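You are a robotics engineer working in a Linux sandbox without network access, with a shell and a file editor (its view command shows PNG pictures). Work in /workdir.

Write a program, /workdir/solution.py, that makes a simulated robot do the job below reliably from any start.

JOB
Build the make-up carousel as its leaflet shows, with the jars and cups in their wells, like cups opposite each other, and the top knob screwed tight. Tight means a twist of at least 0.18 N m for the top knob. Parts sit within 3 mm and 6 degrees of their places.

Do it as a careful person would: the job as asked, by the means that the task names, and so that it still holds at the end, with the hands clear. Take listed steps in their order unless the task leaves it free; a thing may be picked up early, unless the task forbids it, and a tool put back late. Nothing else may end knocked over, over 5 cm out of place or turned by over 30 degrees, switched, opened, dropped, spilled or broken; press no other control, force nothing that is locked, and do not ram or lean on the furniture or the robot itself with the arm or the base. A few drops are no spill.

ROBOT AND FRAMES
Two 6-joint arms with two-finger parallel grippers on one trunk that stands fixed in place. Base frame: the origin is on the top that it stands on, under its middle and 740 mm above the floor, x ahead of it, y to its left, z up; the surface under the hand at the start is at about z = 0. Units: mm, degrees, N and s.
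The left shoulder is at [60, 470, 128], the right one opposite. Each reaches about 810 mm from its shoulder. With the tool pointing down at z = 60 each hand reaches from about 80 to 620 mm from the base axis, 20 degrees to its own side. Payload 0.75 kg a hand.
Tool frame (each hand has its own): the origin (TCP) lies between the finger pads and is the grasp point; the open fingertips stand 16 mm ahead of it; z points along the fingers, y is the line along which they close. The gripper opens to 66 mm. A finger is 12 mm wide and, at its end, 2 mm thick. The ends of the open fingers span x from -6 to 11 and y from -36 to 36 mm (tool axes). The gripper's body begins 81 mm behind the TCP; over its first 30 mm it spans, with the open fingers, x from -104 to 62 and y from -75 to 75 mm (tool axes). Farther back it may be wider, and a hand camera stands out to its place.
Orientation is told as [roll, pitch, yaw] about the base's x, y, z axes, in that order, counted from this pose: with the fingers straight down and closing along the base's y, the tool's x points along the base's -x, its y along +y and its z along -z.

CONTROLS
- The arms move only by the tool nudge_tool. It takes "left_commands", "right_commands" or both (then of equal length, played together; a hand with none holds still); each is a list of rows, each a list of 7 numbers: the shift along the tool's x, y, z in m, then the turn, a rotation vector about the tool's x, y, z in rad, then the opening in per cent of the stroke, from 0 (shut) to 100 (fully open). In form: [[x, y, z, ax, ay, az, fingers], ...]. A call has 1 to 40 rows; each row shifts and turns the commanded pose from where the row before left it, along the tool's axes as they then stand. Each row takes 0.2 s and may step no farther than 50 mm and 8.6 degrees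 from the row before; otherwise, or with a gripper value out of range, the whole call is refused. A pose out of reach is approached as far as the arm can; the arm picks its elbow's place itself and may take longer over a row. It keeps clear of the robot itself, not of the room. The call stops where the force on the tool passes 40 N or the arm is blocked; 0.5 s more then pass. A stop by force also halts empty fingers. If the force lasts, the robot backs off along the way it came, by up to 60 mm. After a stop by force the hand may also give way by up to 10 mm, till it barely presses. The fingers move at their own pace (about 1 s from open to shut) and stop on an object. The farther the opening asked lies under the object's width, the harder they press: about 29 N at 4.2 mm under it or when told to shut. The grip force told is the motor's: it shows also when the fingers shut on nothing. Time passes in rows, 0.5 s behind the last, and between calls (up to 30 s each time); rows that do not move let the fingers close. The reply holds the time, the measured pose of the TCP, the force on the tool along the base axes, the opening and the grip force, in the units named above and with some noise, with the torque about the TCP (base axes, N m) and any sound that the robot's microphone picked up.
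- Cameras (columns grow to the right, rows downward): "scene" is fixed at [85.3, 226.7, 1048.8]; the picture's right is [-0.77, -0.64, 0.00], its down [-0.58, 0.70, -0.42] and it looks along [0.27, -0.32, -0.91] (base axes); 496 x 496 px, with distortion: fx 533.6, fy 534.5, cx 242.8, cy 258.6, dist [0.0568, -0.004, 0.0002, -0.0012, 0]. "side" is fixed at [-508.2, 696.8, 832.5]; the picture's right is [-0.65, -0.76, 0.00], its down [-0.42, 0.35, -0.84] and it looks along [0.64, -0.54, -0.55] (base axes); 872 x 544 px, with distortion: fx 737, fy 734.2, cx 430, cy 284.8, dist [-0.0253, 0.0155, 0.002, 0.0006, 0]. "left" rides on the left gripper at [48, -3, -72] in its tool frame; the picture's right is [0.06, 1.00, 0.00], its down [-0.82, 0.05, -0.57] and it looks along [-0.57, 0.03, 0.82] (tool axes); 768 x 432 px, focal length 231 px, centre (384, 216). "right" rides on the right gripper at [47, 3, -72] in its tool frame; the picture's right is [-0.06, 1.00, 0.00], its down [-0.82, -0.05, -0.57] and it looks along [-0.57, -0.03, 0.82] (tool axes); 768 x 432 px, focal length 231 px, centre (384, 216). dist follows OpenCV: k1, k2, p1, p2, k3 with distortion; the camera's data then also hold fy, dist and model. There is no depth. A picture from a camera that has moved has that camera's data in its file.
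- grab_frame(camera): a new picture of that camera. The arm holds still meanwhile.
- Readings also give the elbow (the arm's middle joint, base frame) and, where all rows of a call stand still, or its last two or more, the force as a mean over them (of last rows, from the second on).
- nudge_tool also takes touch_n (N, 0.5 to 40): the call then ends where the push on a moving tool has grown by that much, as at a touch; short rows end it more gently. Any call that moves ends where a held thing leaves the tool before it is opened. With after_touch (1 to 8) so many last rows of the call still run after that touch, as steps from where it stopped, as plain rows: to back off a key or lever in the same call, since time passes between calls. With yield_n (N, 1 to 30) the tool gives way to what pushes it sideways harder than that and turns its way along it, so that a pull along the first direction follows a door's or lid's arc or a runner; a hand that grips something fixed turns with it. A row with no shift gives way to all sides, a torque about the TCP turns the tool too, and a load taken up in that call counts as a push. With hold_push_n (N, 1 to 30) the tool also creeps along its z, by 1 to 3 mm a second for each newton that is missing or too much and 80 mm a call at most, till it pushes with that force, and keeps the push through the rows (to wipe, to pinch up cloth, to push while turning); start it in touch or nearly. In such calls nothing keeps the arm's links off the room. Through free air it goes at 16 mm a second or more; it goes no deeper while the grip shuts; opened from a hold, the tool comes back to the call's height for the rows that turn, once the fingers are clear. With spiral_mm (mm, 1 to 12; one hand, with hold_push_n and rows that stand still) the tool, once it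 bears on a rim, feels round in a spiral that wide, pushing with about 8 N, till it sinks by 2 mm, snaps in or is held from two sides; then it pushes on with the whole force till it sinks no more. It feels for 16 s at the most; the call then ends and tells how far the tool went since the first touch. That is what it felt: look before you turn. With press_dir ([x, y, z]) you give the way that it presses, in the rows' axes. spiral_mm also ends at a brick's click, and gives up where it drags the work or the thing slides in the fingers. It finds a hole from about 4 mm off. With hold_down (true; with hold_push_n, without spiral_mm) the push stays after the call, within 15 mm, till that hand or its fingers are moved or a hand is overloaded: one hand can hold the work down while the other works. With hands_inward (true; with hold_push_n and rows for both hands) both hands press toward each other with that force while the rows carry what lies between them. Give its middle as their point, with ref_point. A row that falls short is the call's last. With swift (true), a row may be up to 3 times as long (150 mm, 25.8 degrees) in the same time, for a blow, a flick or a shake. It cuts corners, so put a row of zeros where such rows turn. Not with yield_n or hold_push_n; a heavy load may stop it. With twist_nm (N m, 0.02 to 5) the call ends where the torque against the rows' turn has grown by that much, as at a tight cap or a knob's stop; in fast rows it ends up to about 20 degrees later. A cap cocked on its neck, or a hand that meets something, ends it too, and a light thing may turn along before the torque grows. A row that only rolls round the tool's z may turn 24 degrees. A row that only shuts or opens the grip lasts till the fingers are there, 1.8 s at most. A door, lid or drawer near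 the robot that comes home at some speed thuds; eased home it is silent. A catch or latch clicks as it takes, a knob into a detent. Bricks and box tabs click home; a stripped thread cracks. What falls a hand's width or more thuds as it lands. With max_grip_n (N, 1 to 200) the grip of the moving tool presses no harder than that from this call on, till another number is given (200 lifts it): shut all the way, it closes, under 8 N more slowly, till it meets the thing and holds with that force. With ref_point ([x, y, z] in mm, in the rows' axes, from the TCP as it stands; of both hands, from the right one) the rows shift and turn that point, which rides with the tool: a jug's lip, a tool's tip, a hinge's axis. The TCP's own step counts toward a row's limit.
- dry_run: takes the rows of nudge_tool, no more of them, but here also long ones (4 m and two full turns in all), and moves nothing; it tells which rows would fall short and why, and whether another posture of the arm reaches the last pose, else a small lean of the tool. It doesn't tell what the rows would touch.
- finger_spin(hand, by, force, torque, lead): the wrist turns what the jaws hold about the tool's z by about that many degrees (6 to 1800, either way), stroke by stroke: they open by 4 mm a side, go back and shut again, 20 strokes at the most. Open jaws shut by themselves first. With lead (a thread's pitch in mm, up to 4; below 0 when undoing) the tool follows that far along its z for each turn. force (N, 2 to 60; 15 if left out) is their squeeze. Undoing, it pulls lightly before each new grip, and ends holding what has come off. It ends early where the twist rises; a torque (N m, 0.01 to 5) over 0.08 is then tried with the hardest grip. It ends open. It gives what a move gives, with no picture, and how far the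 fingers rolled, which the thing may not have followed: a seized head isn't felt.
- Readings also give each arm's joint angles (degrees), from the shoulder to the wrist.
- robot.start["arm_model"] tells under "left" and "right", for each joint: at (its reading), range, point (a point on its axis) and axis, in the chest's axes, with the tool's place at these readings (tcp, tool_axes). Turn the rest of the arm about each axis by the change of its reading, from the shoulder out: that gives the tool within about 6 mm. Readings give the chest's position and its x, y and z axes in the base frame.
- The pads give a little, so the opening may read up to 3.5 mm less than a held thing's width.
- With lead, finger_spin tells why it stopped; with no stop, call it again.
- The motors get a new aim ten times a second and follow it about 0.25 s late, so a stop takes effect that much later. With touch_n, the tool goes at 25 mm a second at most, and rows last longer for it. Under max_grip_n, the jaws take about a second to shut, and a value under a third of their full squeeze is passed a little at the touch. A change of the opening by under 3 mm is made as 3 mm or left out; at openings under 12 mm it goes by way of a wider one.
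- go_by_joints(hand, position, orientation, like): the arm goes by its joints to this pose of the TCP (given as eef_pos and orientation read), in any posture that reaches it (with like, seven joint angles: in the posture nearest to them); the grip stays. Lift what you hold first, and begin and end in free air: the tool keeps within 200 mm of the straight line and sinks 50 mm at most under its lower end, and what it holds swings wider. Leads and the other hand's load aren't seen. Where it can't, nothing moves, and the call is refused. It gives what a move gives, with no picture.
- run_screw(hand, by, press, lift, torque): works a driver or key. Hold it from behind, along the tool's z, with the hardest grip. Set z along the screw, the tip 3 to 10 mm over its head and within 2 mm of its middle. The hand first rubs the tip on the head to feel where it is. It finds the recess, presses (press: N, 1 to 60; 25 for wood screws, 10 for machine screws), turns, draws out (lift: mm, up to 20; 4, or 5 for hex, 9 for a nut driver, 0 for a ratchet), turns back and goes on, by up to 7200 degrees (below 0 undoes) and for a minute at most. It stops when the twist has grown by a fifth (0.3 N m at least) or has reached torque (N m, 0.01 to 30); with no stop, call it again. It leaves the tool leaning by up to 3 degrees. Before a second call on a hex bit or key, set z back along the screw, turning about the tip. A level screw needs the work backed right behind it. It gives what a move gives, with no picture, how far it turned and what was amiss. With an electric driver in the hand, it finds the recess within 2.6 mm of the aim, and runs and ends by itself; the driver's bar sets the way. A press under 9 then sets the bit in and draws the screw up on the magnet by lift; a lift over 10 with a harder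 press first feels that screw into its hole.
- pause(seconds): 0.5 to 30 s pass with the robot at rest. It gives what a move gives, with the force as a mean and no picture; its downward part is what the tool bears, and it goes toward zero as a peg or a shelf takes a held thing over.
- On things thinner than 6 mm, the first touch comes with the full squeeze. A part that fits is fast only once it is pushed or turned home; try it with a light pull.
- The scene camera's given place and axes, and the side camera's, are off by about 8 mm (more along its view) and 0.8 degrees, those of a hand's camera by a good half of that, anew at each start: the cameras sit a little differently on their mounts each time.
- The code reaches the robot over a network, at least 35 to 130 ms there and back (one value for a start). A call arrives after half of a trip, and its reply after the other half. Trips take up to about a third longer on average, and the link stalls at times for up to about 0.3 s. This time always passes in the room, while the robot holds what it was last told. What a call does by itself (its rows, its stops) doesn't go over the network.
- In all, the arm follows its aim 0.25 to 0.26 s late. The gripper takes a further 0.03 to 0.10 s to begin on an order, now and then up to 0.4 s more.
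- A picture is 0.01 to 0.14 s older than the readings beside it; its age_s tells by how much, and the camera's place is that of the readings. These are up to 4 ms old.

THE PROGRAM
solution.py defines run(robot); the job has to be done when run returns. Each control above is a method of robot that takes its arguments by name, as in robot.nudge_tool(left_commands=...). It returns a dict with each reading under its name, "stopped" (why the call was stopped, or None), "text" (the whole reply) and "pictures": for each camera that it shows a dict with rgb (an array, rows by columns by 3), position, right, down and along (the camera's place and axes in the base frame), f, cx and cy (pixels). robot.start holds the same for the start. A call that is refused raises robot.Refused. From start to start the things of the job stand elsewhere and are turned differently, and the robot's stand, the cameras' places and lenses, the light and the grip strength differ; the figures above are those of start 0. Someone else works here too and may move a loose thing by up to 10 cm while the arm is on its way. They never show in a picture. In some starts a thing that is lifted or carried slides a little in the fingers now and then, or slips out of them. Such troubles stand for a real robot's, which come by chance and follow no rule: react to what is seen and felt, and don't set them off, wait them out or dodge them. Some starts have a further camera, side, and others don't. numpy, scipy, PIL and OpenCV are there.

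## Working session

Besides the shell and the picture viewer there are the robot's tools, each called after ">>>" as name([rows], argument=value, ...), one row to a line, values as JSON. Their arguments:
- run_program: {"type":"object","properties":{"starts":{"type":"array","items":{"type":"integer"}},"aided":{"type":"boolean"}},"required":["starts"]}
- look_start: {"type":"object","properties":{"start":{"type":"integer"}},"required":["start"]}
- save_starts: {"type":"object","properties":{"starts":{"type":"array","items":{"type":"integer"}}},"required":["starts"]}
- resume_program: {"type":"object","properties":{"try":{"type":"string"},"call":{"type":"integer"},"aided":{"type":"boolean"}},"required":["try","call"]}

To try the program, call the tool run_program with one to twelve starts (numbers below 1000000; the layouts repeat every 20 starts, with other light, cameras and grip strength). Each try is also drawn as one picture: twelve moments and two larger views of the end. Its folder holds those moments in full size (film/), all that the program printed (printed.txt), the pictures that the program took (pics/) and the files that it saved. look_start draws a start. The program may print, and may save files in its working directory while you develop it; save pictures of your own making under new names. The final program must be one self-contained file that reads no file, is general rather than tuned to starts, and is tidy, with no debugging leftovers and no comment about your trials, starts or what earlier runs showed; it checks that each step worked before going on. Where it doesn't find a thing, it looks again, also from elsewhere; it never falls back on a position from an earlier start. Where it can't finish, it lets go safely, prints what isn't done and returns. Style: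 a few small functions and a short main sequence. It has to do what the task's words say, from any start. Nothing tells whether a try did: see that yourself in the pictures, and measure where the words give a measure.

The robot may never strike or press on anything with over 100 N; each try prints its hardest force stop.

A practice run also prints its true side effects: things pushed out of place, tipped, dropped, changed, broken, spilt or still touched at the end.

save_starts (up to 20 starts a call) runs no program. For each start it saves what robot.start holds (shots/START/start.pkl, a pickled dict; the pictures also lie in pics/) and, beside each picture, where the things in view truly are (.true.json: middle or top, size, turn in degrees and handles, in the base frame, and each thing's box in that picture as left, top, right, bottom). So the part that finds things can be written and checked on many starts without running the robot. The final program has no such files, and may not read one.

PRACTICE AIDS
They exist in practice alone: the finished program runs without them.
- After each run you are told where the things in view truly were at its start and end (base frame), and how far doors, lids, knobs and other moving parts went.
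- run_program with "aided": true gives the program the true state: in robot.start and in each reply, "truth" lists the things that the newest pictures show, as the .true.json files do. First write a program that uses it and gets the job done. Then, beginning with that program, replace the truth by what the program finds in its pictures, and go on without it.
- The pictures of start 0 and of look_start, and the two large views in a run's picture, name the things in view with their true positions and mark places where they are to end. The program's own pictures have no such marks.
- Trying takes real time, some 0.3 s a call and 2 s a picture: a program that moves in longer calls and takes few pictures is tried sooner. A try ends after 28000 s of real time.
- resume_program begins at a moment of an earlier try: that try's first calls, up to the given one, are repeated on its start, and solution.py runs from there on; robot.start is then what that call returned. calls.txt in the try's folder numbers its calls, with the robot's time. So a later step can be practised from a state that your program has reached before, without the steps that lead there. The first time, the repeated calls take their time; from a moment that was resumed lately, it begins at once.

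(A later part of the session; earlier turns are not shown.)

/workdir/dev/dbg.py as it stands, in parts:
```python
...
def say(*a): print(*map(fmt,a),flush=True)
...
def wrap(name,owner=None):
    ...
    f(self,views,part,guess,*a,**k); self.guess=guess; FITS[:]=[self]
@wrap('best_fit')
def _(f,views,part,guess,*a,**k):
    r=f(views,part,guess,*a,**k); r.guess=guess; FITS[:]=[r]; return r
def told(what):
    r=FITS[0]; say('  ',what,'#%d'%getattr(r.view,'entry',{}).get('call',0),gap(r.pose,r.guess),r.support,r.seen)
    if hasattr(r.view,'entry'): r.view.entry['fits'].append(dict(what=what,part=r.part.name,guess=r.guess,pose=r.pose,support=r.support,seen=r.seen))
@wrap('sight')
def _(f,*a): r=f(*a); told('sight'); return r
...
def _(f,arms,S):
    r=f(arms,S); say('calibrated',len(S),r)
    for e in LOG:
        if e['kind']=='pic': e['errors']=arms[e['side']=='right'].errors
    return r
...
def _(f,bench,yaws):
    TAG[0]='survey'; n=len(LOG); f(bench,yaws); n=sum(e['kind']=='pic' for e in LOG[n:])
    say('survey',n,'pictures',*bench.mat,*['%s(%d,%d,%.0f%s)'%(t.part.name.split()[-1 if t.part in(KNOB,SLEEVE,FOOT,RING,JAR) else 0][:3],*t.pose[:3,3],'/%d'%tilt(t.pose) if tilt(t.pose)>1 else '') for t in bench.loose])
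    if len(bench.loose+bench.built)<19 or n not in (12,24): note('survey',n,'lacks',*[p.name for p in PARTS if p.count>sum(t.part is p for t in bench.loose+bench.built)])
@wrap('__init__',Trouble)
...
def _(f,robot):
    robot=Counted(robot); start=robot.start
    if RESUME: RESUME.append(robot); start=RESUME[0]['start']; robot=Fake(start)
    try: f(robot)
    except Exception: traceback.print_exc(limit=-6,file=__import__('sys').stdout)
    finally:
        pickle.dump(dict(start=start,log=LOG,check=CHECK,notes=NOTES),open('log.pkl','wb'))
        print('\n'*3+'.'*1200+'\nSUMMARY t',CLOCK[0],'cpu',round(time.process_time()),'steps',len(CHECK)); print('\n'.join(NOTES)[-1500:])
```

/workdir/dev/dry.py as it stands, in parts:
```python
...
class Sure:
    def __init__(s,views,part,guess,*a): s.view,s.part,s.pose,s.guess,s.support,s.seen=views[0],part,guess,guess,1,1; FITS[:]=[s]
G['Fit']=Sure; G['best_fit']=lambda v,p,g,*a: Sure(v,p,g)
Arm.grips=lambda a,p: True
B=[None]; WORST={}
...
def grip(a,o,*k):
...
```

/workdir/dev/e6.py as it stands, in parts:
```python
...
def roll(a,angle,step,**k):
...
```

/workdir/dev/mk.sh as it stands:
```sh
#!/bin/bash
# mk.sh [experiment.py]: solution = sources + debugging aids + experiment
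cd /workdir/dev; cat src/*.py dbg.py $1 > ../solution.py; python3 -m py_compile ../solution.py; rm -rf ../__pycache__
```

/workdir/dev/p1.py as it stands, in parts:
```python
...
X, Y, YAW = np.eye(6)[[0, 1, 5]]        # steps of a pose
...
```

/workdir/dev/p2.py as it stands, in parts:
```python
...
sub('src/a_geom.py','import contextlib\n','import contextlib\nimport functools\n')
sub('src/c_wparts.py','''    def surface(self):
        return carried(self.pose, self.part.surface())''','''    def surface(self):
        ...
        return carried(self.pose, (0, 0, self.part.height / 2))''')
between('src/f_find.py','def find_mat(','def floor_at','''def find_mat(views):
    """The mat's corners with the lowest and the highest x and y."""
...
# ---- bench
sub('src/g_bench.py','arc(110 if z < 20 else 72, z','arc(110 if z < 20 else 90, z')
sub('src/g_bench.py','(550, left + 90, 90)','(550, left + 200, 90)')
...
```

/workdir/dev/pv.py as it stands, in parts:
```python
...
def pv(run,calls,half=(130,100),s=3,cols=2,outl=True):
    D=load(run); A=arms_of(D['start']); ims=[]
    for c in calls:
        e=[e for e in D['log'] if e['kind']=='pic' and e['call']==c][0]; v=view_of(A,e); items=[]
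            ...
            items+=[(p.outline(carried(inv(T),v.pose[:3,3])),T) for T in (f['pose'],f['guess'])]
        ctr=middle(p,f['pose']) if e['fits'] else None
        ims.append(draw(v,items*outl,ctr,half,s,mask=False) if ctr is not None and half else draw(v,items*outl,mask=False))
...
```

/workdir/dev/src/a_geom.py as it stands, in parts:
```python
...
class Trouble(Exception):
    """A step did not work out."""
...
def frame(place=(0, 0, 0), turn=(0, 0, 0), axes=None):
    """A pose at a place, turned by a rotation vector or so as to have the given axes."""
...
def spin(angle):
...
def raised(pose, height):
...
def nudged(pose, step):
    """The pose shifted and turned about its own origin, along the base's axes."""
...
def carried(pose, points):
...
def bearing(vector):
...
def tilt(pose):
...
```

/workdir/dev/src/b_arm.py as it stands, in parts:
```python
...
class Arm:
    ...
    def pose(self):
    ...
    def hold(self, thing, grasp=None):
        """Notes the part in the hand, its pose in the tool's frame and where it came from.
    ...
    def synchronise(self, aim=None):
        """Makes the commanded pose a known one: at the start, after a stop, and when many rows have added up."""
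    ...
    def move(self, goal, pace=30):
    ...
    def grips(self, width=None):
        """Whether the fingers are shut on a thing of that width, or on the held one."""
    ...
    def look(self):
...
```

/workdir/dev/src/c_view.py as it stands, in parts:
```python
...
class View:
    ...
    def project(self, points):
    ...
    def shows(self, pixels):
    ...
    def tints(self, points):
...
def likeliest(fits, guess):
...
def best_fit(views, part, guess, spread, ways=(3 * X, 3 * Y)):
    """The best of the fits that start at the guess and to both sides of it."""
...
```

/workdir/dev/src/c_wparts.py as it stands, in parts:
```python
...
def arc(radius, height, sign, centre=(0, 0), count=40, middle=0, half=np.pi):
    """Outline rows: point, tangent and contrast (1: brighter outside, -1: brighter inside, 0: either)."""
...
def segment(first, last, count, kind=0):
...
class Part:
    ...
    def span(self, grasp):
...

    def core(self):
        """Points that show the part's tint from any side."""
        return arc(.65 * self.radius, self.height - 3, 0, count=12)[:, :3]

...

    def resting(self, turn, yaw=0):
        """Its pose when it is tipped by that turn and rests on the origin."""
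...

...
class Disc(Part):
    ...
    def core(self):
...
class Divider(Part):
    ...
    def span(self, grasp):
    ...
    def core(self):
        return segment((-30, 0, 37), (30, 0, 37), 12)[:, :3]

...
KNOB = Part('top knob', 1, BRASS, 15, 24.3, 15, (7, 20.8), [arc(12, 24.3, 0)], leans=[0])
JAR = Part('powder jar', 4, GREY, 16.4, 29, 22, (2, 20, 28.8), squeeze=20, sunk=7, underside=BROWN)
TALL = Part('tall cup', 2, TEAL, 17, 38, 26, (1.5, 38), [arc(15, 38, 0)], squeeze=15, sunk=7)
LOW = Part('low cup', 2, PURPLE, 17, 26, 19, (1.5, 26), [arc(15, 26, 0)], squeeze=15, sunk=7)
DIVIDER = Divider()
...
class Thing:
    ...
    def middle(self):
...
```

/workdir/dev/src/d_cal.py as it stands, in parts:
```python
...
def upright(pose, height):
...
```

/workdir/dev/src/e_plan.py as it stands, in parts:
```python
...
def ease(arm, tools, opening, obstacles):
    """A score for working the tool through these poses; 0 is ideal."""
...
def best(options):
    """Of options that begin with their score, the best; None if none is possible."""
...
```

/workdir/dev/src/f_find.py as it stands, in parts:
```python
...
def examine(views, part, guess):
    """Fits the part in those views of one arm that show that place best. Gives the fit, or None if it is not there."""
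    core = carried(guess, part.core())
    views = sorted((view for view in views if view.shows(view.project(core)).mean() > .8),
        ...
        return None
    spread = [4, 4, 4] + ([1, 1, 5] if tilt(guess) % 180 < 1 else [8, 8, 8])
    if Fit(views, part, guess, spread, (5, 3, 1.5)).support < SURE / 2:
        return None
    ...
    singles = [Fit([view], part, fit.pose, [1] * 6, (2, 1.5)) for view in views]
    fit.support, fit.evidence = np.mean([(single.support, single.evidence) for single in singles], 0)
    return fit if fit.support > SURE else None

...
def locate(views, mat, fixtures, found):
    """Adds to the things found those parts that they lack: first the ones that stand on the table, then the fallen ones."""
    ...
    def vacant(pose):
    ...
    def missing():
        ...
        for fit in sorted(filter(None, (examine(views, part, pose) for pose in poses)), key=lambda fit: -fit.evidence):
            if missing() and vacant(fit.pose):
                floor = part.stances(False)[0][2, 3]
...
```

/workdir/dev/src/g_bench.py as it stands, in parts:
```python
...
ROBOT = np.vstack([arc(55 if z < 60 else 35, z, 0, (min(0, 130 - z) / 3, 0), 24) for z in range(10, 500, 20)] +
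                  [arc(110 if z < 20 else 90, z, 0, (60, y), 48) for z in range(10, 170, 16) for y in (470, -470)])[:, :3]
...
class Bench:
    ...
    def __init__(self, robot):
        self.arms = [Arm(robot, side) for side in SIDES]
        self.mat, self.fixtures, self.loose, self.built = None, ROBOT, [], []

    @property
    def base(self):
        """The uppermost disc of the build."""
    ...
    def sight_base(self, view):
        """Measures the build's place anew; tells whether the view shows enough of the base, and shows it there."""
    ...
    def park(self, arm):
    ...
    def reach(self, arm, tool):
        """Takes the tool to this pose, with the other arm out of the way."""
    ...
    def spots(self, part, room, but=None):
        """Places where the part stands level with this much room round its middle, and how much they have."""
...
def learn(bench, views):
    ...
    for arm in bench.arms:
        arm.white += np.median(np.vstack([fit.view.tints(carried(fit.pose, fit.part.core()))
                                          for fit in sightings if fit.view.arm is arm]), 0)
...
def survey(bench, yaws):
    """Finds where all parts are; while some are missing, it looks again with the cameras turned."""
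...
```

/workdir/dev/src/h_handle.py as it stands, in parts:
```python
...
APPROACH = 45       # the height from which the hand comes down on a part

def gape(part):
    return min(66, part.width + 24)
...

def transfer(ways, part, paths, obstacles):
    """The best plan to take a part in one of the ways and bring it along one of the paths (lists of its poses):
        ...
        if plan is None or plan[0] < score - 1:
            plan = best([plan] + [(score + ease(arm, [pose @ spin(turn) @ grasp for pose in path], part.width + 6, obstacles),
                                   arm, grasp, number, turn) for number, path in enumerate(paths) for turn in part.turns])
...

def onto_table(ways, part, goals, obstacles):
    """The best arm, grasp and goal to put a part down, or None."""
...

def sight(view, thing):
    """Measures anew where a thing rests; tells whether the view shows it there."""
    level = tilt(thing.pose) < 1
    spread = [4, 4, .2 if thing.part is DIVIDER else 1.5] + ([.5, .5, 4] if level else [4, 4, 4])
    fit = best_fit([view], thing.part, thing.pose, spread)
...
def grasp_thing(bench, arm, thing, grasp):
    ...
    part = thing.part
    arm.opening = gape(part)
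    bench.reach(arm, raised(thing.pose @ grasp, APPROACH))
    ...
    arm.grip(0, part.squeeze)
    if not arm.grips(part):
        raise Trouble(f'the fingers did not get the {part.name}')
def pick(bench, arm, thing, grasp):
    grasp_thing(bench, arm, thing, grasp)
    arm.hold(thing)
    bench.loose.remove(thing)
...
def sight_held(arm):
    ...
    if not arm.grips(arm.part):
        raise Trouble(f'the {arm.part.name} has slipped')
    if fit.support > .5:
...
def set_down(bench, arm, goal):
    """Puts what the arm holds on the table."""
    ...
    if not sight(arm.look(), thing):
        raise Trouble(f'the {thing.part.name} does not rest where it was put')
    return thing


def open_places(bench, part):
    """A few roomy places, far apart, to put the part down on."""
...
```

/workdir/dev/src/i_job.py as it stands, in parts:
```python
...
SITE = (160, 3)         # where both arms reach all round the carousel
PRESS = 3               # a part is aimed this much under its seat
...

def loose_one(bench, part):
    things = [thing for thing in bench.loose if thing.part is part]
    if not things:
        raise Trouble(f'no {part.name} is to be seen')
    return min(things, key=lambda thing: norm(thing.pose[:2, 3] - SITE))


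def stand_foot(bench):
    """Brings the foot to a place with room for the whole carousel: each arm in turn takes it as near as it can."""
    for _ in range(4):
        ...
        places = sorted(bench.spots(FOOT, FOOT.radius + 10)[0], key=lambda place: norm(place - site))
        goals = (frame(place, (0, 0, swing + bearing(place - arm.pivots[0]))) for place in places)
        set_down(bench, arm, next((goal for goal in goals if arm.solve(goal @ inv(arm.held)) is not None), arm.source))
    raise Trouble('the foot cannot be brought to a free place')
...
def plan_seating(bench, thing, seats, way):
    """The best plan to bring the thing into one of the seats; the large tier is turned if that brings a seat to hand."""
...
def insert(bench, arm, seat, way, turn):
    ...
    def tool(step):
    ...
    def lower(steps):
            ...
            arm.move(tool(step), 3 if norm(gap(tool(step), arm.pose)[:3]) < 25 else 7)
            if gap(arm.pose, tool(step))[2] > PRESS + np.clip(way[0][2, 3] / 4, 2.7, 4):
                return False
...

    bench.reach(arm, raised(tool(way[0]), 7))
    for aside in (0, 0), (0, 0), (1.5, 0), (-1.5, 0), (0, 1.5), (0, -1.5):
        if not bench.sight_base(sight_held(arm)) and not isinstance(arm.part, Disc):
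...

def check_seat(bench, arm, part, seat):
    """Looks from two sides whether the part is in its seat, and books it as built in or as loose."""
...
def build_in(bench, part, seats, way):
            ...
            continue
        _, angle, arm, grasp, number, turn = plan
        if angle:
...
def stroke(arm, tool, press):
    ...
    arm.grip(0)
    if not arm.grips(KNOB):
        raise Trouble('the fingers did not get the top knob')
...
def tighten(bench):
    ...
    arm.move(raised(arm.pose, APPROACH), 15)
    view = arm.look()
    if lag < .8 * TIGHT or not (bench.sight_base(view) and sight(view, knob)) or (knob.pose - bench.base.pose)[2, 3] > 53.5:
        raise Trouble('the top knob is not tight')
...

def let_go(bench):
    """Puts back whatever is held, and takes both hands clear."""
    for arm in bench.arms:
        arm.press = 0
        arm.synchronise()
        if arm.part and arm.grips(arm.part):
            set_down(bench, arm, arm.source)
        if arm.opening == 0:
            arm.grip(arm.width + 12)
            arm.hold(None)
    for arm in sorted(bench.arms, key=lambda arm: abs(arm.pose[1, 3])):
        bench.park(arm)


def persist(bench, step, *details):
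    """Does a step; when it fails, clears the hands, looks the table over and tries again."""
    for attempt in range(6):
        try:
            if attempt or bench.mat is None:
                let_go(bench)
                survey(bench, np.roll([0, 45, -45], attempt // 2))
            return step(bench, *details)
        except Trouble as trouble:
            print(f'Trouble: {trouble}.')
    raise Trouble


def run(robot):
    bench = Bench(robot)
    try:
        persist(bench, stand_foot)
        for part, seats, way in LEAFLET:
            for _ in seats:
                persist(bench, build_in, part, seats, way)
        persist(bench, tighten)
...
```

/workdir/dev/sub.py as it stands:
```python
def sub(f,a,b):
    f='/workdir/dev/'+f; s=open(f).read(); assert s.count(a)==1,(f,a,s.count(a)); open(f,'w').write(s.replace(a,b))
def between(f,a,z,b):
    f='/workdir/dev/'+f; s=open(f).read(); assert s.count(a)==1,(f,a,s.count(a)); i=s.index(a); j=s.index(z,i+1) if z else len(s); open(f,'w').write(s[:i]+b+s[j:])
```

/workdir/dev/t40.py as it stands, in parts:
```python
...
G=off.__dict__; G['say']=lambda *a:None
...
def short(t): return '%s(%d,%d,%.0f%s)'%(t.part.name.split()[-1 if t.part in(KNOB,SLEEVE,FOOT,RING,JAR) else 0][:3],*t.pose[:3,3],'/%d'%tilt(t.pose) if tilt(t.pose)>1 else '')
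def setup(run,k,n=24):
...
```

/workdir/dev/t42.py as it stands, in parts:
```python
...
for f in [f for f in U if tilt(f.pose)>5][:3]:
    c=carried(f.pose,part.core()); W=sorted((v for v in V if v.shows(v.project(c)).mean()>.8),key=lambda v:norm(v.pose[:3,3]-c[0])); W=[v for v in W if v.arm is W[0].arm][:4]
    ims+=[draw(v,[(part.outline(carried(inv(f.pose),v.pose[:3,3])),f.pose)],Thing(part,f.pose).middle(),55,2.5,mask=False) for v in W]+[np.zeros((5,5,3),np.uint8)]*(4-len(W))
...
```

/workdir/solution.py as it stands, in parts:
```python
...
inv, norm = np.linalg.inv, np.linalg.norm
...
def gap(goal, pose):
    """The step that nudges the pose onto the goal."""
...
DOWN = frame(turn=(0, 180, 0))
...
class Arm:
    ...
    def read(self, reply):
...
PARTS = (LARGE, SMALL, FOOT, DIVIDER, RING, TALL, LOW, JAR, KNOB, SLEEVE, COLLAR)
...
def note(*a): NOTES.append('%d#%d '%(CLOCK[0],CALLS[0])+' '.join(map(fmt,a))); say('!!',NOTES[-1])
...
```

View /tmp/m.png

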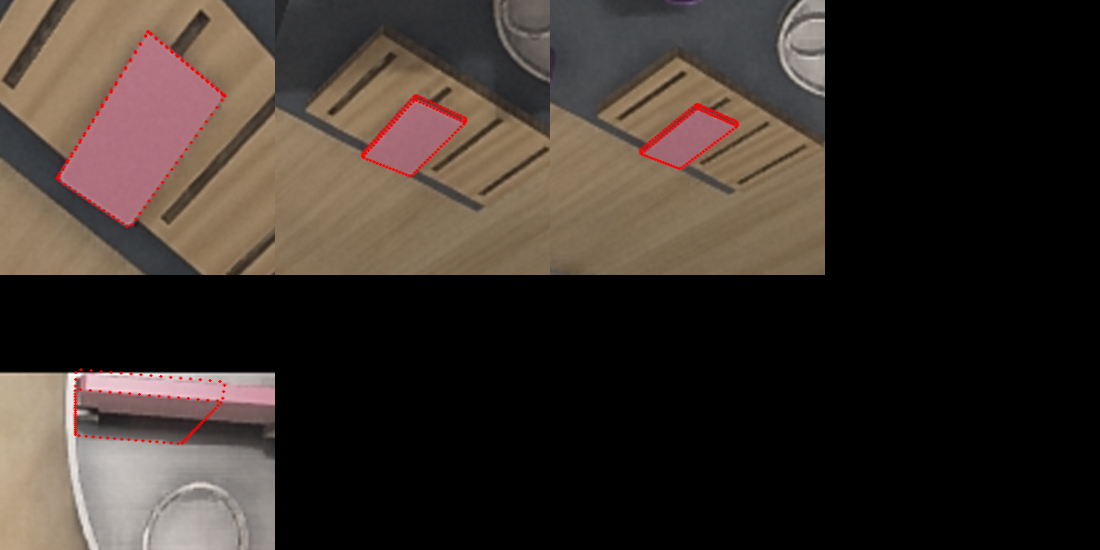

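```bash
cd /workdir/dev; python3 - <<'EOF'
from sub import *
sub('src/f_find.py',"    fit.support, fit.evidence = np.mean([(single.support, single.evidence) for single in singles], 0)\n",
"    fit.support, fit.evidence = np.mean([single.support for single in singles]), sum(single.evidence for single in singles)\n    fit.count=len(views)\n")
EOF
cat > t43.py <<'EOF'
"""false fits: every part is given one more"""
from t40 import *
for p in PARTS: p.count+=1
for a in sys.argv[1:]:
    run,k=a.split(':'); D,V,b=setup(run,int(k),99); R={}
    _ex=G['examine']
    def ex(views,p,g):
        f=_ex(views,p,g)
        if f: R[id(f)]=f
        return f
    G['examine']=ex; t=time.time()
    F=locate(V,b.mat,b.fixtures,b.built); G['examine']=_ex; print(a,round(time.time()-t),'s')
    for p in PARTS:
        o=[]
        for t in F[len(b.built):]:
            if t.part is p:
                f=max((f for f in R.values() if f.part is p and norm((f.pose-t.pose)[:2,3])<.01),key=lambda f:f.evidence); o.append('%s %.2f/%d/%d'%(short(t),f.support,f.evidence,f.count))
        if o: print('   ',*o,'<< extra'*(sum(t.part is p for t in F)==p.count),flush=True)
EOF
(timeout 570 python3 t43.py 026_start10:1 026_start22:0  > /tmp/a.txt 2>&1 &  timeout 570 python3 t43.py 026_start4:4 026_start17:2 > /tmp/b.txt 2>&1; wait); cat /tmp/a.txt /tmp/b.txt | cut -c1-420
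```

```text
026_start10:1 82 s
    sma(429,-204,8) 0.92/862/4 
    foo(431,-203,5/1) 0.90/212/4 << extra
    rin(332,-261,102/22) 0.60/8/1 << extra
    tal(270,-239,8) 0.96/99/2 tal(168,-301,0) 0.81/66/2 
    low(287,-339,8) 0.89/115/3 low(286,-183,8) 0.88/114/3 
    jar(312,412,38/179) 0.94/128/3 jar(139,-42,6/17) 0.69/29/2 << extra
    kno(268,-48,8) 0.81/105/3 
    sle(377,431,8) 0.95/122/3 sle(114,8,39/108) 0.70/17/1 << extra
    col(322,-130,8) 0.93/112/3 col(261,-14,73/4) 0.73/19/1 << extra
026_start22:0 107 s
    lar(425,246,8) 0.88/779/4 
    sma(445,-183,8) 0.91/931/4 
    foo(414,43,8) 0.99/274/4 foo(445,-184,5/4) 0.91/256/4 << extra
    div(461,-333,11) 0.94/126/4 div(371,-333,11) 0.96/124/4 div(415,-333,11) 0.93/122/4 div(506,-333,11) 0.94/116/4 div(418,-329,49/89) 0.74/98/4 << extra
    rin(179,254,0) 0.89/100/3 
    tal(262,-311,8) 0.91/177/4 tal(377,-77,8) 0.86/154/4 
    low(338,-182,8) 0.91/154/4 low(121,-250,0) 0.82/97/3 
    jar(307,-63,8) 0.88/119/4 jar(280,189,8) 0.83/103/4 jar(279,279,8) 0.83/102/4 jar(229,391,16/90) 0.84/126/4 
    kno(292,20,8) 0.85/135/4 
    sle(438,425,8) 0.97/160/4 sle(356,-305,40/92) 0.66/37/4 << extra
    col(273,109,8) 0.92/143/4 
026_start4:4 84 s
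    sma(435,-184,8) 0.93/687/3 
    foo(437,-185,5/1) 0.87/151/3 << extra
    div(435,-348,21/87) 0.89/132/3 div(200,-33,8) 0.85/23/1 << extra
    rin(403,-114,175/14) 0.60/8/1 << extra
    tal(309,-132,8) 0.96/148/3 tal(114,-327,0) 0.88/83/2 
    low(292,-228,8) 0.94/161/4 low(274,-365,8) 0.89/143/4 
    jar(274,17,8) 0.92/131/4 jar(276,275,8) 0.81/96/4 jar(276,210,8) 0.88/89/3 jar(282,376,8) 0.87/29/1 jar(247,71,8) 0.62/27/3 << extra
    kno(286,-75,8) 0.86/39/1 kno(333,-304,31/70) 0.63/30/4 << extra
    sle(475,404,8) 0.96/118/3 sle(190,10,62/85) 0.78/21/1 << extra
    col(268,77,8) 0.88/98/3 col(281,-74,36/15) 0.70/17/1 << extra
026_start17:2 70 s
    sma(435,-181,8) 0.91/675/3 
    foo(437,-181,5/1) 0.87/153/3 << extra
    div(355,-330,11) 0.84/97/4 div(496,-330,11) 0.79/85/4 div(406,-330,11) 0.85/76/3 div(451,-330,11) 0.82/70/3 div(409,-332,48/87) 0.63/38/3 << extra
    rin(400,-115,178/17) 0.66/13/1 << extra
    tal(304,-122,8) 0.95/138/3 tal(178,-301,0) 0.65/47/3 
    low(285,-180,8) 0.91/165/4 low(283,-309,8) 0.80/90/3 
    jar(277,281,8) 0.80/91/4 jar(280,152,8) 0.88/90/3 jar(270,202,8) 0.81/73/3 jar(215,419,0) 0.74/19/1 jar(545,-43,8) 0.68/14/1 << extra
    kno(515,416,48/82) 0.69/13/1 kno(519,447,33/96) 0.69/13/1 << extra
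    sle(478,389,8) 0.94/118/3 sle(475,388,30/24) 0.74/22/1 << extra
    col(357,129,8) 0.82/111/4 col(266,-44,23) 0.74/41/2 << extra
```

```bash
cd /workdir/dev; python3 - <<'EOF'
from sub import *
sub('src/c_wparts.py',"return segment((-30, 0, 37), (30, 0, 37), 12)[:, :3]","return segment((-30, 0, 22), (30, 0, 22), 12)[:, :3]")
sub('src/f_find.py',"            if missing() and vacant(fit.pose):","            if missing() and vacant(fit.pose) and fit.evidence > 40 * fallen:")
EOF
cat > t44.py <<'EOF'
"""upright against upside down"""
from t40 import *
for a in sys.argv[1:]:
    run,k=a.split(':'); D,V,b=setup(run,int(k),99); R=[]
    _ex=G['examine']
    def ex(views,p,g):
        f=_ex(views,p,g)
        if f: R.append(f)
        return f
    G['examine']=ex; t=time.time()
    F=locate(V,b.mat,b.fixtures,b.built); G['examine']=_ex; o=[]
    for x in F[len(b.built):]:
        if x.part in (JAR,TALL,LOW,KNOB):
            e=[max((f.evidence for f in R if f.part is x.part and norm(Thing(f.part,f.pose).middle()-x.middle())<10 and abs(tilt(f.pose)-u)<45),default=0) for u in (0,180)]
            o.append('%s%d/%d'%(x.part.name[:3],*e)+'!'*int(e[1]>.8*e[0])+'(%d)'%tilt(x.pose)*int(tilt(x.pose)>1))
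    print(a,round(time.time()-t),'s',len(F),*b.mat[0],*o,*[short(x) for x in F[len(b.built):] if tilt(x.pose)>1 and x.part not in (JAR,TALL,LOW,KNOB)],flush=True)
EOF
(timeout 570 python3 t44.py 026_start{4,8,10,11,12,14,15}:0 022_start{0,13,16}:0 > /tmp/a.txt 2>&1 &  timeout 570 python3 t44.py 026_start{17,19,22,27,33}:0 022_start{18,2,6,7}:0 025_start{1,9}:0 > /tmp/b.txt 2>&1; wait); cat /tmp/a.txt /tmp/b.txt | cut -c1-320
```

```text
026_start4:0 20 s 19 241.5 -403.5 tal157/114 tal137/105 low169/134 low143/64 pow120/0 pow101/104!(179) pow102/0 pow89/0 top156/87
026_start8:0 19 s 19 247.5 -448.5 tal155/120 tal95/90! low163/117 low144/73 pow127/0 pow109/0 pow103/0 pow89/0 top163/98
026_start10:0 18 s 19 241.5 -403.5 tal195/143 tal92/47 low177/112 low64/56! pow120/0 pow115/0 pow104/0 pow85/0 top153/81
026_start11:0 36 s 19 244.5 -406.5 tal153/118 tal115/89 low134/98 pow103/0 pow96/0 pow78/0 pow46/0 top134/62 low135/0(18)
026_start12:0 41 s 19 247.5 -400.5 tal159/114 tal126/54 low149/129! pow107/0 pow104/0 pow95/0 pow85/0 top149/90 low150/0(27)
026_start14:0 33 s 19 250.5 -508.5 tal152/136! tal126/50 low181/121 pow125/0 pow84/0 pow78/0 pow77/0 top146/90 low104/0(32)
026_start15:0 15 s 19 244.5 -409.5 tal156/100 tal108/75 low167/115 low114/74 pow123/0 pow108/0 pow93/0 pow79/0 top78/59
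Traceback (most recent call last):
  File "/workdir/dev/t44.py", line 4, in <module>
    run,k=a.split(':'); D,V,b=setup(run,int(k),99); R=[]
                              ~~~~~^^^^^^^^^^^^^^^
  File "/workdir/dev/t40.py", line 18, in setup
    D=load(run); A=arms_of(D['start']); S=surveys(D)[k][:n]
                                          ~~~~~~~^^^
  File "/workdir/dev/t40.py", line 9, in surveys
    if e['tag']=='survey' and (not cur or e['call']-cur[-1]['call']<16): cur.append(e)
                                          ~^^^^^^^^
KeyError: 'call'
026_start17:0 15 s 19 241.5 -397.5 tal116/86 tal67/0 low171/137! low131/91 pow100/0 pow90/0 pow89/0 pow85/0 top124/66
026_start19:0 35 s 19 244.5 -499.5 tal144/96 tal119/94 low176/106 pow129/0 pow107/0 pow89/0 pow57/0 top159/97 low102/0(26)
026_start22:0 37 s 19 247.5 -400.5 tal177/125 tal154/107 low154/117 low97/61 pow119/0 pow103/0 pow102/0 top135/91 pow0/0(90)
026_start27:0 33 s 19 247.5 -406.5 tal114/91 low103/99! low61/36 pow120/0 pow115/0 pow110/0 pow106/0 top120/56 tal0/0(91)
026_start33:0 33 s 19 247.5 -406.5 tal160/104 low168/115 low101/47 pow114/0 pow108/0 pow106/0 pow100/84! top150/78 tal166/0(19)
Traceback (most recent call last):
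  File "/workdir/dev/t44.py", line 4, in <module>
    run,k=a.split(':'); D,V,b=setup(run,int(k),99); R=[]
                              ~~~~~^^^^^^^^^^^^^^^
  File "/workdir/dev/t40.py", line 18, in setup
    D=load(run); A=arms_of(D['start']); S=surveys(D)[k][:n]
                                          ~~~~~~~^^^
  File "/workdir/dev/t40.py", line 9, in surveys
    if e['tag']=='survey' and (not cur or e['call']-cur[-1]['call']<16): cur.append(e)
                                          ~^^^^^^^^
KeyError: 'call'
```

```bash
cd /workdir/dev; cat > p3.py <<'EOF'
from sub import *
between('src/c_wparts.py','''    def core(self):
        """Points that show''','    def resting(','''    def patch(self, pose):
        """Points that show its colour from any side, and that tint."""
        height, tint = (self.height - 3, self.tint) if tilt(pose) < 135 else (3, self.underside)
        return carried(pose, arc(.65 * self.radius, height, 0, count=12)[:, :3]), tint

''')
sub('src/c_wparts.py','''    def core(self):
        return arc(.65 * self.radius, 6, 0, count=12)[:, :3]
''','''    def patch(self, pose):
        return carried(pose, arc(.65 * self.radius, 6, 0, count=12)[:, :3]), self.tint
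''')
sub('src/c_wparts.py','''    def core(self):
        return segment((-30, 0, 22), (30, 0, 22), 12)[:, :3]
''','''    def patch(self, pose):
        return carried(pose, segment((-30, 0, 22), (30, 0, 22), 12)[:, :3]), self.tint
''')
between('src/f_find.py','    core = carried(guess, part.core())','    spread = [4, 4, 4]','''    patch, tint = part.patch(guess)
    views = sorted((view for view in views if view.shows(view.project(patch)).mean() > .8),
                   key=lambda view: norm(view.pose[:3, 3] - patch[0]))
    views = [view for view in views if view.arm is views[0].arm][:4]
    if not views or norm(np.median(np.vstack([view.tints(patch) for view in views]), 0) - tint) > .22:
        return None
''')
sub('src/f_find.py',"sum(single.evidence for single in singles)\n    fit.count=len(views)\n","sum(single.evidence for single in singles)\n    fit.evidence *= 1 if tilt(guess) < 135 else .75      # upside down, a part has fewer edges to match\n")
sub('src/g_bench.py',"fit.view.tints(carried(fit.pose, fit.part.core()))","fit.view.tints(fit.part.patch(fit.pose)[0])")
# ---- handling
between('src/h_handle.py','def gape(','def transfer(','''def gape(part, grasp):
    return min(66, part.span(grasp) + 24)


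def takes(bench, thing, leans):
    """The ways to take hold of the thing: score, arm and grasp (the tool's pose in the thing's frame)."""
    obstacles, ways = bench.obstacles(thing), []
    for arm, grasp in itertools.product(bench.arms, thing.part.grasps(leans)):
        cost = tilt(grasp @ DOWN) / 10 + norm(thing.pose[:3, 3] - arm.pivots[0]) / 500
        grasps, opening = [spin(turn) @ grasp for turn in thing.part.spins], gape(thing.part, grasp)
        ways.append(best((ease(arm, [thing.pose @ grasp, raised(thing.pose @ grasp, APPROACH)], opening, obstacles) - cost, arm, grasp)
                         for grasp in grasps))
    return sorted(filter(None, ways), key=lambda way: -way[0])


''')
sub('src/h_handle.py','for pose in path], part.width + 6, obstacles)','for pose in path], part.span(grasp) + 6, obstacles)')
between('src/h_handle.py','def onto_table(','def sight(','')
sub('src/h_handle.py','.2 if thing.part is DIVIDER else 1.5','.2 if thing.part is DIVIDER and level else 1.5')
sub('src/h_handle.py','arm.opening = gape(part)','arm.opening = gape(part, grasp)')
sub('src/h_handle.py','    if not arm.grips(part):','    if not arm.grips(part.span(grasp)):')
sub('src/h_handle.py','arm.hold(thing)','arm.hold(thing, grasp)')
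between('src/h_handle.py','''    view = arm.look()
    fit = best_fit([view], arm.part''','''        raise Trouble(f'the {arm.part.name} has slipped')''','''    view, guess = arm.look(), arm.pose @ arm.held
    fit = likeliest([best_fit([view], arm.part, raised(guess, -slide), [2, 2, 2, 3, 3, 3], [np.r_[3 * arm.pose[:3, 0], 0, 0, 0]])
                     for slide in (0, 4, 8, 12)], guess)
    if not arm.grips():
''')
between('src/h_handle.py','def open_places(',None,'''def open_places(bench, part, but):
    """A few roomy places, far apart, to put the part down on."""
    places, space = bench.spots(part, part.radius + 25, but)
    chosen = []
    for place in places[np.argsort(norm(places - [340, 0, 0], axis=1) / 8 - np.minimum(space, part.radius + 60))]:
        if len(chosen) < 6 and all(norm(place - other) > 100 for other in chosen):
            chosen.append(place)
    return [frame(place) for place in chosen]


def onto_table(bench, thing, ways):
    """The best arm, grasp and goal to put the thing on an open place, or None: upright if a hand can do that,
    else on its side, if possible so that it can be stood up from there."""
    part, places = thing.part, open_places(bench, thing.part, thing)
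    standing = [place @ spin(yaw) for place in places for yaw in range(0, 180, 45)]
    lying = [place @ part.resting((0, 90, 0), yaw) for place in places for yaw in range(0, 360, 45) if tilt(thing.pose) > 30]
    handy = [goal for goal in lying if any(score > -10 for score, _, _ in takes(bench, Thing(part, goal), (-45, 45)))]
    for goals in standing, handy, lying:
        if plan := transfer(ways, part, [[goal, raised(goal, APPROACH)] for goal in goals], bench.obstacles(thing)):
            _, arm, grasp, number, turn = plan
            return arm, grasp, goals[number] @ spin(turn)


def rearrange(bench, thing):
    """Moves a thing that cannot be built in from where it is."""
    plan = onto_table(bench, thing, takes(bench, thing, range(-135, 136, 15)))
    if plan is None:
        raise Trouble(f'no hand can get at the {thing.part.name}')
    arm, grasp, goal = plan
    pick(bench, arm, thing, grasp)
    set_down(bench, arm, goal)
''')
sub('src/h_handle.py','''rest where it was put')
    return thing
''','''rest where it was put')
''')
# ---- job
between('src/i_job.py','def loose_one(','def stand_foot','''def loose_one(bench, part):
    """The nearest such part; after failures, one of the others."""
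    things = sorted((thing for thing in bench.loose if thing.part is part), key=lambda thing: norm(thing.pose[:2, 3] - SITE))
    if not things:
        raise Trouble(f'no {part.name} is to be seen')
    return things[bench.failures // 2 % len(things)]


''')
sub('src/g_bench.py','''self.built = None, ROBOT, [], []
''','''self.built = None, ROBOT, [], []
        self.failures = 0       # of the present step
''')
sub('src/i_job.py','''        goals = (frame(place, (0, 0, swing + bearing(place - arm.pivots[0]))) for place in places)
''','''        goals = (frame(place, (0, 0, swing + turn + bearing(place - arm.pivots[0]))) for place in places for turn in (0, 40, -40, 80, -80))
''')
between('src/i_job.py','            if gap(arm.pose, tool(step))[2] > PRESS','\n    bench.reach(arm, raised(tool(way[0]), 7))','''            if gap(arm.pose, tool(step))[2] > 7:
                break
        return gap(arm.pose, tool(steps[-1]))[2] < PRESS + min(way[0][2, 3] / 3.4, 9)
''')
between('src/i_job.py','def check_seat(','        _, angle, arm','''def book(bench, thing, seats):
    """Books the thing as built in if it is in one of the seats; tells whether it is."""
    for seat in seats:
        miss = gap(thing.pose, bench.base.pose @ seat)
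        if norm(miss[:2]) < 3 and miss[2] < 3 and tilt(thing.pose) < 6:
            bench.built.append(Thing(thing.part, upright(thing.pose, thing.pose[2, 3] - miss[2])))
            return True
    return False


def check_seat(bench, arm, part, seat):
    """Looks from two sides whether the part is in its seat, and books it as built in or as loose."""
    views = [arm.look()]
    if not isinstance(part, Disc):
        bench.sight_base(views[0])
    for turn in 35, -70:
        arm.move(raised(nudged(arm.pose, turn * YAW), max(0, 170 - arm.pose[2, 3])))
        views.append(arm.look())
        fit = best_fit(views, part, bench.base.pose @ seat, [2, 2, 3, 5, 5, 4])
        if fit.support > .5 and book(bench, Thing(part, fit.pose), [seat]):
            return True
    if fit.support < .5:
        raise Trouble(f'the {part.name} is not in its place')
    bench.loose.append(Thing(part, fit.pose))
    return False


def build_in(bench, part, seats, way):
    """Fetches one such part and puts it into a free one of the seats, unless it has fallen into one."""
    seats = [seat for seat in seats if all(norm((bench.base.pose @ seat - thing.pose)[:3, 3]) > 6 for thing in bench.built)]
    for _ in range(6):
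        thing = loose_one(bench, part)
        if book(bench, thing, seats):
            return bench.loose.remove(thing)
        plan = plan_seating(bench, thing, seats, way)
        if plan is None or plan[0] < -25:
            rearrange(bench, thing)
            continue
''')
sub('src/i_job.py','if not arm.grips(KNOB):','if not arm.grips(KNOB.width):')
between('src/i_job.py','def let_go(','def run(','''def let_go(bench):
    """Puts down whatever is held, and takes both hands clear."""
    for arm in bench.arms:
        arm.press = 0
        arm.synchronise()
        if arm.part and arm.grips():
            plan = onto_table(bench, Thing(arm.part, arm.source), [(0, arm, inv(arm.held))])
            set_down(bench, arm, plan[2] if plan else arm.source)
        if arm.opening == 0:
            arm.grip(arm.width + 12)
            arm.hold(None)
    for arm in sorted(bench.arms, key=lambda arm: abs(arm.pose[1, 3])):
        bench.park(arm)


def persist(bench, step, *details):
    """Does a step; when it fails, clears the hands, looks the table over and tries it another way."""
    for bench.failures in range(8):
        try:
            if bench.failures or bench.mat is None:
                let_go(bench)
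                survey(bench, np.roll([0, 45, -45], bench.failures // 2))
            step(bench, *details)
            for arm in bench.arms:
                arm.shunned.clear()
            return
        except Trouble as trouble:
            print(f'Trouble: {trouble}.')
            for arm in bench.arms:
                arm.shunned.append(arm.pose)
    raise Trouble


''')
# ---- logging
sub('dbg.py',"n not in (12,24)","n not in (14,26)")
sub('dbg.py',"say('calibrated',len(S),r)","say('calibrated',len(S),r[1])")
sub('dbg.py',"pickle.dump(dict(start=start,","pickle.dump(dict(per=14,start=start,")
between('dbg.py',"@wrap('best_fit')","def told(",'''@wrap('best_fit')
def _(f,views,part,guess,*a,**k):
    r=f(views,part,guess,*a,**k); r.guess=guess; FITS[:]=[r]; return r
@wrap('likeliest')
def _(f,fits,guess):
    r=f(fits,guess); r.guess=guess; FITS[:]=[r]; return r
''')
sub('pv.py',"middle(p,f['pose'])","Thing(p,f['pose']).middle()")
sub('t42.py',"carried(f.pose,part.core())","part.patch(f.pose)[0]")
EOF
python3 p3.py; grep -n "core()\|middle(" src/*.py; (timeout 570 python3 dry.py '!!' 0 5 13 > /tmp/a.txt 2>&1 &  timeout 570 python3 dry.py '!!' 2 6 18 > /tmp/b.txt 2>&1; wait); cat /tmp/a.txt /tmp/b.txt | cut -c1-320
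```

```text
src/c_wparts.py:174:    def middle(self):
src/f_find.py:111:        point = Thing(part, pose).middle()
src/f_find.py:113:        return (barred.query(point[:2])[0] > 10 and all(norm(thing.middle() - point) > 20 for thing in found) and
== layout 0
Traceback (most recent call last):
  File "<string>", line 40, in <lambda>
  File "<string>", line 105, in _
  File "/workdir/dev/src/h_handle.py", line 94, in set_down
    sight_held(arm)
    ~~~~~~~~~~^^^^^
  File "<string>", line 40, in <lambda>
  File "<string>", line 66, in _
  File "/workdir/dev/src/h_handle.py", line 74, in sight_held
    if not arm.grips():
           ~~~~~~~~~^^
TypeError: <lambda>() missing 1 required positional argument: 'p'
SUMMARY t 28.099999999999948 cpu 2 steps 1
dry 2 s {}
== layout 5
Traceback (most recent call last):
  File "<string>", line 40, in <lambda>
  File "<string>", line 105, in _
  File "/workdir/dev/src/h_handle.py", line 94, in set_down
    sight_held(arm)
    ~~~~~~~~~~^^^^^
  File "<string>", line 40, in <lambda>
  File "<string>", line 66, in _
  File "/workdir/dev/src/h_handle.py", line 74, in sight_held
    if not arm.grips():
           ~~~~~~~~~^^
TypeError: <lambda>() missing 1 required positional argument: 'p'
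SUMMARY t 33.49999999999994 cpu 4 steps 1
dry 2 s {}
== layout 13
Traceback (most recent call last):
  File "<string>", line 40, in <lambda>
  File "<string>", line 105, in _
  File "/workdir/dev/src/h_handle.py", line 94, in set_down
    sight_held(arm)
    ~~~~~~~~~~^^^^^
  File "<string>", line 40, in <lambda>
  File "<string>", line 66, in _
  File "/workdir/dev/src/h_handle.py", line 74, in sight_held
    if not arm.grips():
           ~~~~~~~~~^^
TypeError: <lambda>() missing 1 required positional argument: 'p'
SUMMARY t 30.899999999999938 cpu 6 steps 1
dry 2 s {}
== layout 2
Traceback (most recent call last):
  File "<string>", line 40, in <lambda>
  File "<string>", line 105, in _
  File "/workdir/dev/src/h_handle.py", line 94, in set_down
    sight_held(arm)
    ~~~~~~~~~~^^^^^
  File "<string>", line 40, in <lambda>
  File "<string>", line 66, in _
  File "/workdir/dev/src/h_handle.py", line 74, in sight_held
    if not arm.grips():
           ~~~~~~~~~^^
TypeError: <lambda>() missing 1 required positional argument: 'p'
SUMMARY t 30.09999999999994 cpu 3 steps 1
dry 2 s {}
== layout 6
Traceback (most recent call last):
  File "<string>", line 40, in <lambda>
  File "<string>", line 105, in _
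  File "/workdir/dev/src/h_handle.py", line 94, in set_down
    sight_held(arm)
    ~~~~~~~~~~^^^^^
  File "<string>", line 40, in <lambda>
  File "<string>", line 66, in _
  File "/workdir/dev/src/h_handle.py", line 74, in sight_held
    if not arm.grips():
           ~~~~~~~~~^^
TypeError: <lambda>() missing 1 required positional argument: 'p'
SUMMARY t 28.89999999999995 cpu 4 steps 1
dry 2 s {}
== layout 18
Traceback (most recent call last):
  File "<string>", line 40, in <lambda>
  File "<string>", line 105, in _
  File "/workdir/dev/src/h_handle.py", line 94, in set_down
    sight_held(arm)
    ~~~~~~~~~~^^^^^
  File "<string>", line 40, in <lambda>
  File "<string>", line 66, in _
  File "/workdir/dev/src/h_handle.py", line 74, in sight_held
    if not arm.grips():
           ~~~~~~~~~^^
TypeError: <lambda>() missing 1 required positional argument: 'p'
SUMMARY t 28.099999999999948 cpu 7 steps 1
dry 2 s {}
```

```bash
cd /workdir/dev; sed -i 's/Arm.grips=lambda a,p: True/Arm.grips=lambda a,p=None: True/; s/s.support,s.seen=views\[0\],part,guess,guess,1,1;/s.support,s.seen=views[0],part,guess,guess,1,1;/' dry.py; cat mklay.py; (timeout 570 python3 dry.py '!!' 0 5 13 > /tmp/a.txt 2>&1 &  timeout 570 python3 dry.py '!!' 2 6 18 > /tmp/b.txt 2>&1; wait); cat /tmp/a.txt /tmp/b.txt | cut -c1-320 | head -50
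```

```text
from t16 import *
for s in (0,2,5,6,7,13,16,18):
    V=sviews(s); white(V,s); mat=find_mat(V); W=locate(V,mat,[]); print(s,len(W))
    pickle.dump(dict(mat=mat,loose=[(t.part.name,t.pose) for t in W]),open(f'lay/{s}.pkl','wb'))
== layout 0
!! 723#425 rearrange tall cup [232.5 -488.0 4.3] 21.51
!! 825#489 rearrange low cup [231.4 -411.7 3.6] 19.56
The carousel is built and its knob is tight.
SUMMARY t 993.8000000000716 cpu 73 steps 20
723#425 rearrange tall cup [232.5 -488.0 4.3] 21.51
825#489 rearrange low cup [231.4 -411.7 3.6] 19.56

dry 75 s {}
== layout 5
The carousel is built and its knob is tight.
SUMMARY t 901.400000000054 cpu 135 steps 20
dry 66 s {'insert divider': (np.float64(1.0), array([136., -51.,  62.]))}
== layout 13
The carousel is built and its knob is tight.
SUMMARY t 935.4000000000617 cpu 192 steps 20
dry 60 s {'insert divider': (np.float64(1.8), array([148., -61.,  62.])), 'pick top knob': (np.float64(0.6), array([287., -46.,  24.]))}
== layout 2
!! 538#318 rearrange powder jar [230.0 389.2 16.3] 91.42
!! 570#337 rearrange powder jar [286.7 190.8 24.1] 90.00
The carousel is built and its knob is tight.
SUMMARY t 1026.5000000000773 cpu 74 steps 20
538#318 rearrange powder jar [230.0 389.2 16.3] 91.42
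570#337 rearrange powder jar [286.7 190.8 24.1] 90.00

dry 77 s {'insert divider': (np.float64(0.9), array([145., -53.,  62.]))}
== layout 6
!! 835#1084 rearrange top knob [274.1 -46.2 8.0] 0.00
The carousel is built and its knob is tight.
SUMMARY t 930.7000000000587 cpu 135 steps 20
835#1084 rearrange top knob [274.1 -46.2 8.0] 0.00

dry 64 s {}
== layout 18
!! 410#1382 rearrange powder jar [278.2 2.0 8.0] 0.00
!! 874#1669 rearrange top knob [272.2 -46.5 8.0] 0.00
The carousel is built and its knob is tight.
SUMMARY t 971.2000000000658 cpu 200 steps 20
410#1382 rearrange powder jar [278.2 2.0 8.0] 0.00
874#1669 rearrange top knob [272.2 -46.5 8.0] 0.00

dry 68 s {'pick powder jar': (np.float64(1.2), array([283.,   9.,  42.]))}
```

```bash
cd /workdir/dev; cat > e31.py <<'EOF'
# practice only: things are let fall on purpose, to exercise the recovery
RNG=[None]; LEFT=[None]; DROPPED={}; P_DROP=.33
@wrap('pick')
def _(f,bench,arm,thing,grasp):
    if RNG[0] is None: RNG[0]=np.random.default_rng(int(abs(arm.zero).sum()*1000+abs(arm.mount).sum()*1e4)+SEED)
    key=len(CHECK); LEFT[0]=None
    f(bench,arm,thing,grasp)
    if key not in DROPPED: DROPPED[key]=1; LEFT[0]=1+int(RNG[0].exponential(11)) if RNG[0].random()<P_DROP else None
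SEED=1
@wrap('play',Arm)
def _(f,self,commands,**k):
    if self.part and LEFT[0] is not None and self.opening==0:
        if LEFT[0]<len(commands):
            n=LEFT[0]; LEFT[0]=None; f(self,commands[:n+1],**k); note('DROP',self.part.name,(self.pose@self.held)[:3,3])
            self.opening=self.width+8; f(self,[commands[n]]*4); self.hold(None); self.synchronise(); raise Trouble('dropped')
        LEFT[0]-=len(commands)
    f(self,commands,**k)
EOF
./mk.sh e31.py; python3 -c "import ast;ast.parse(open('../solution.py').read())"
```

```text
(no output)
```

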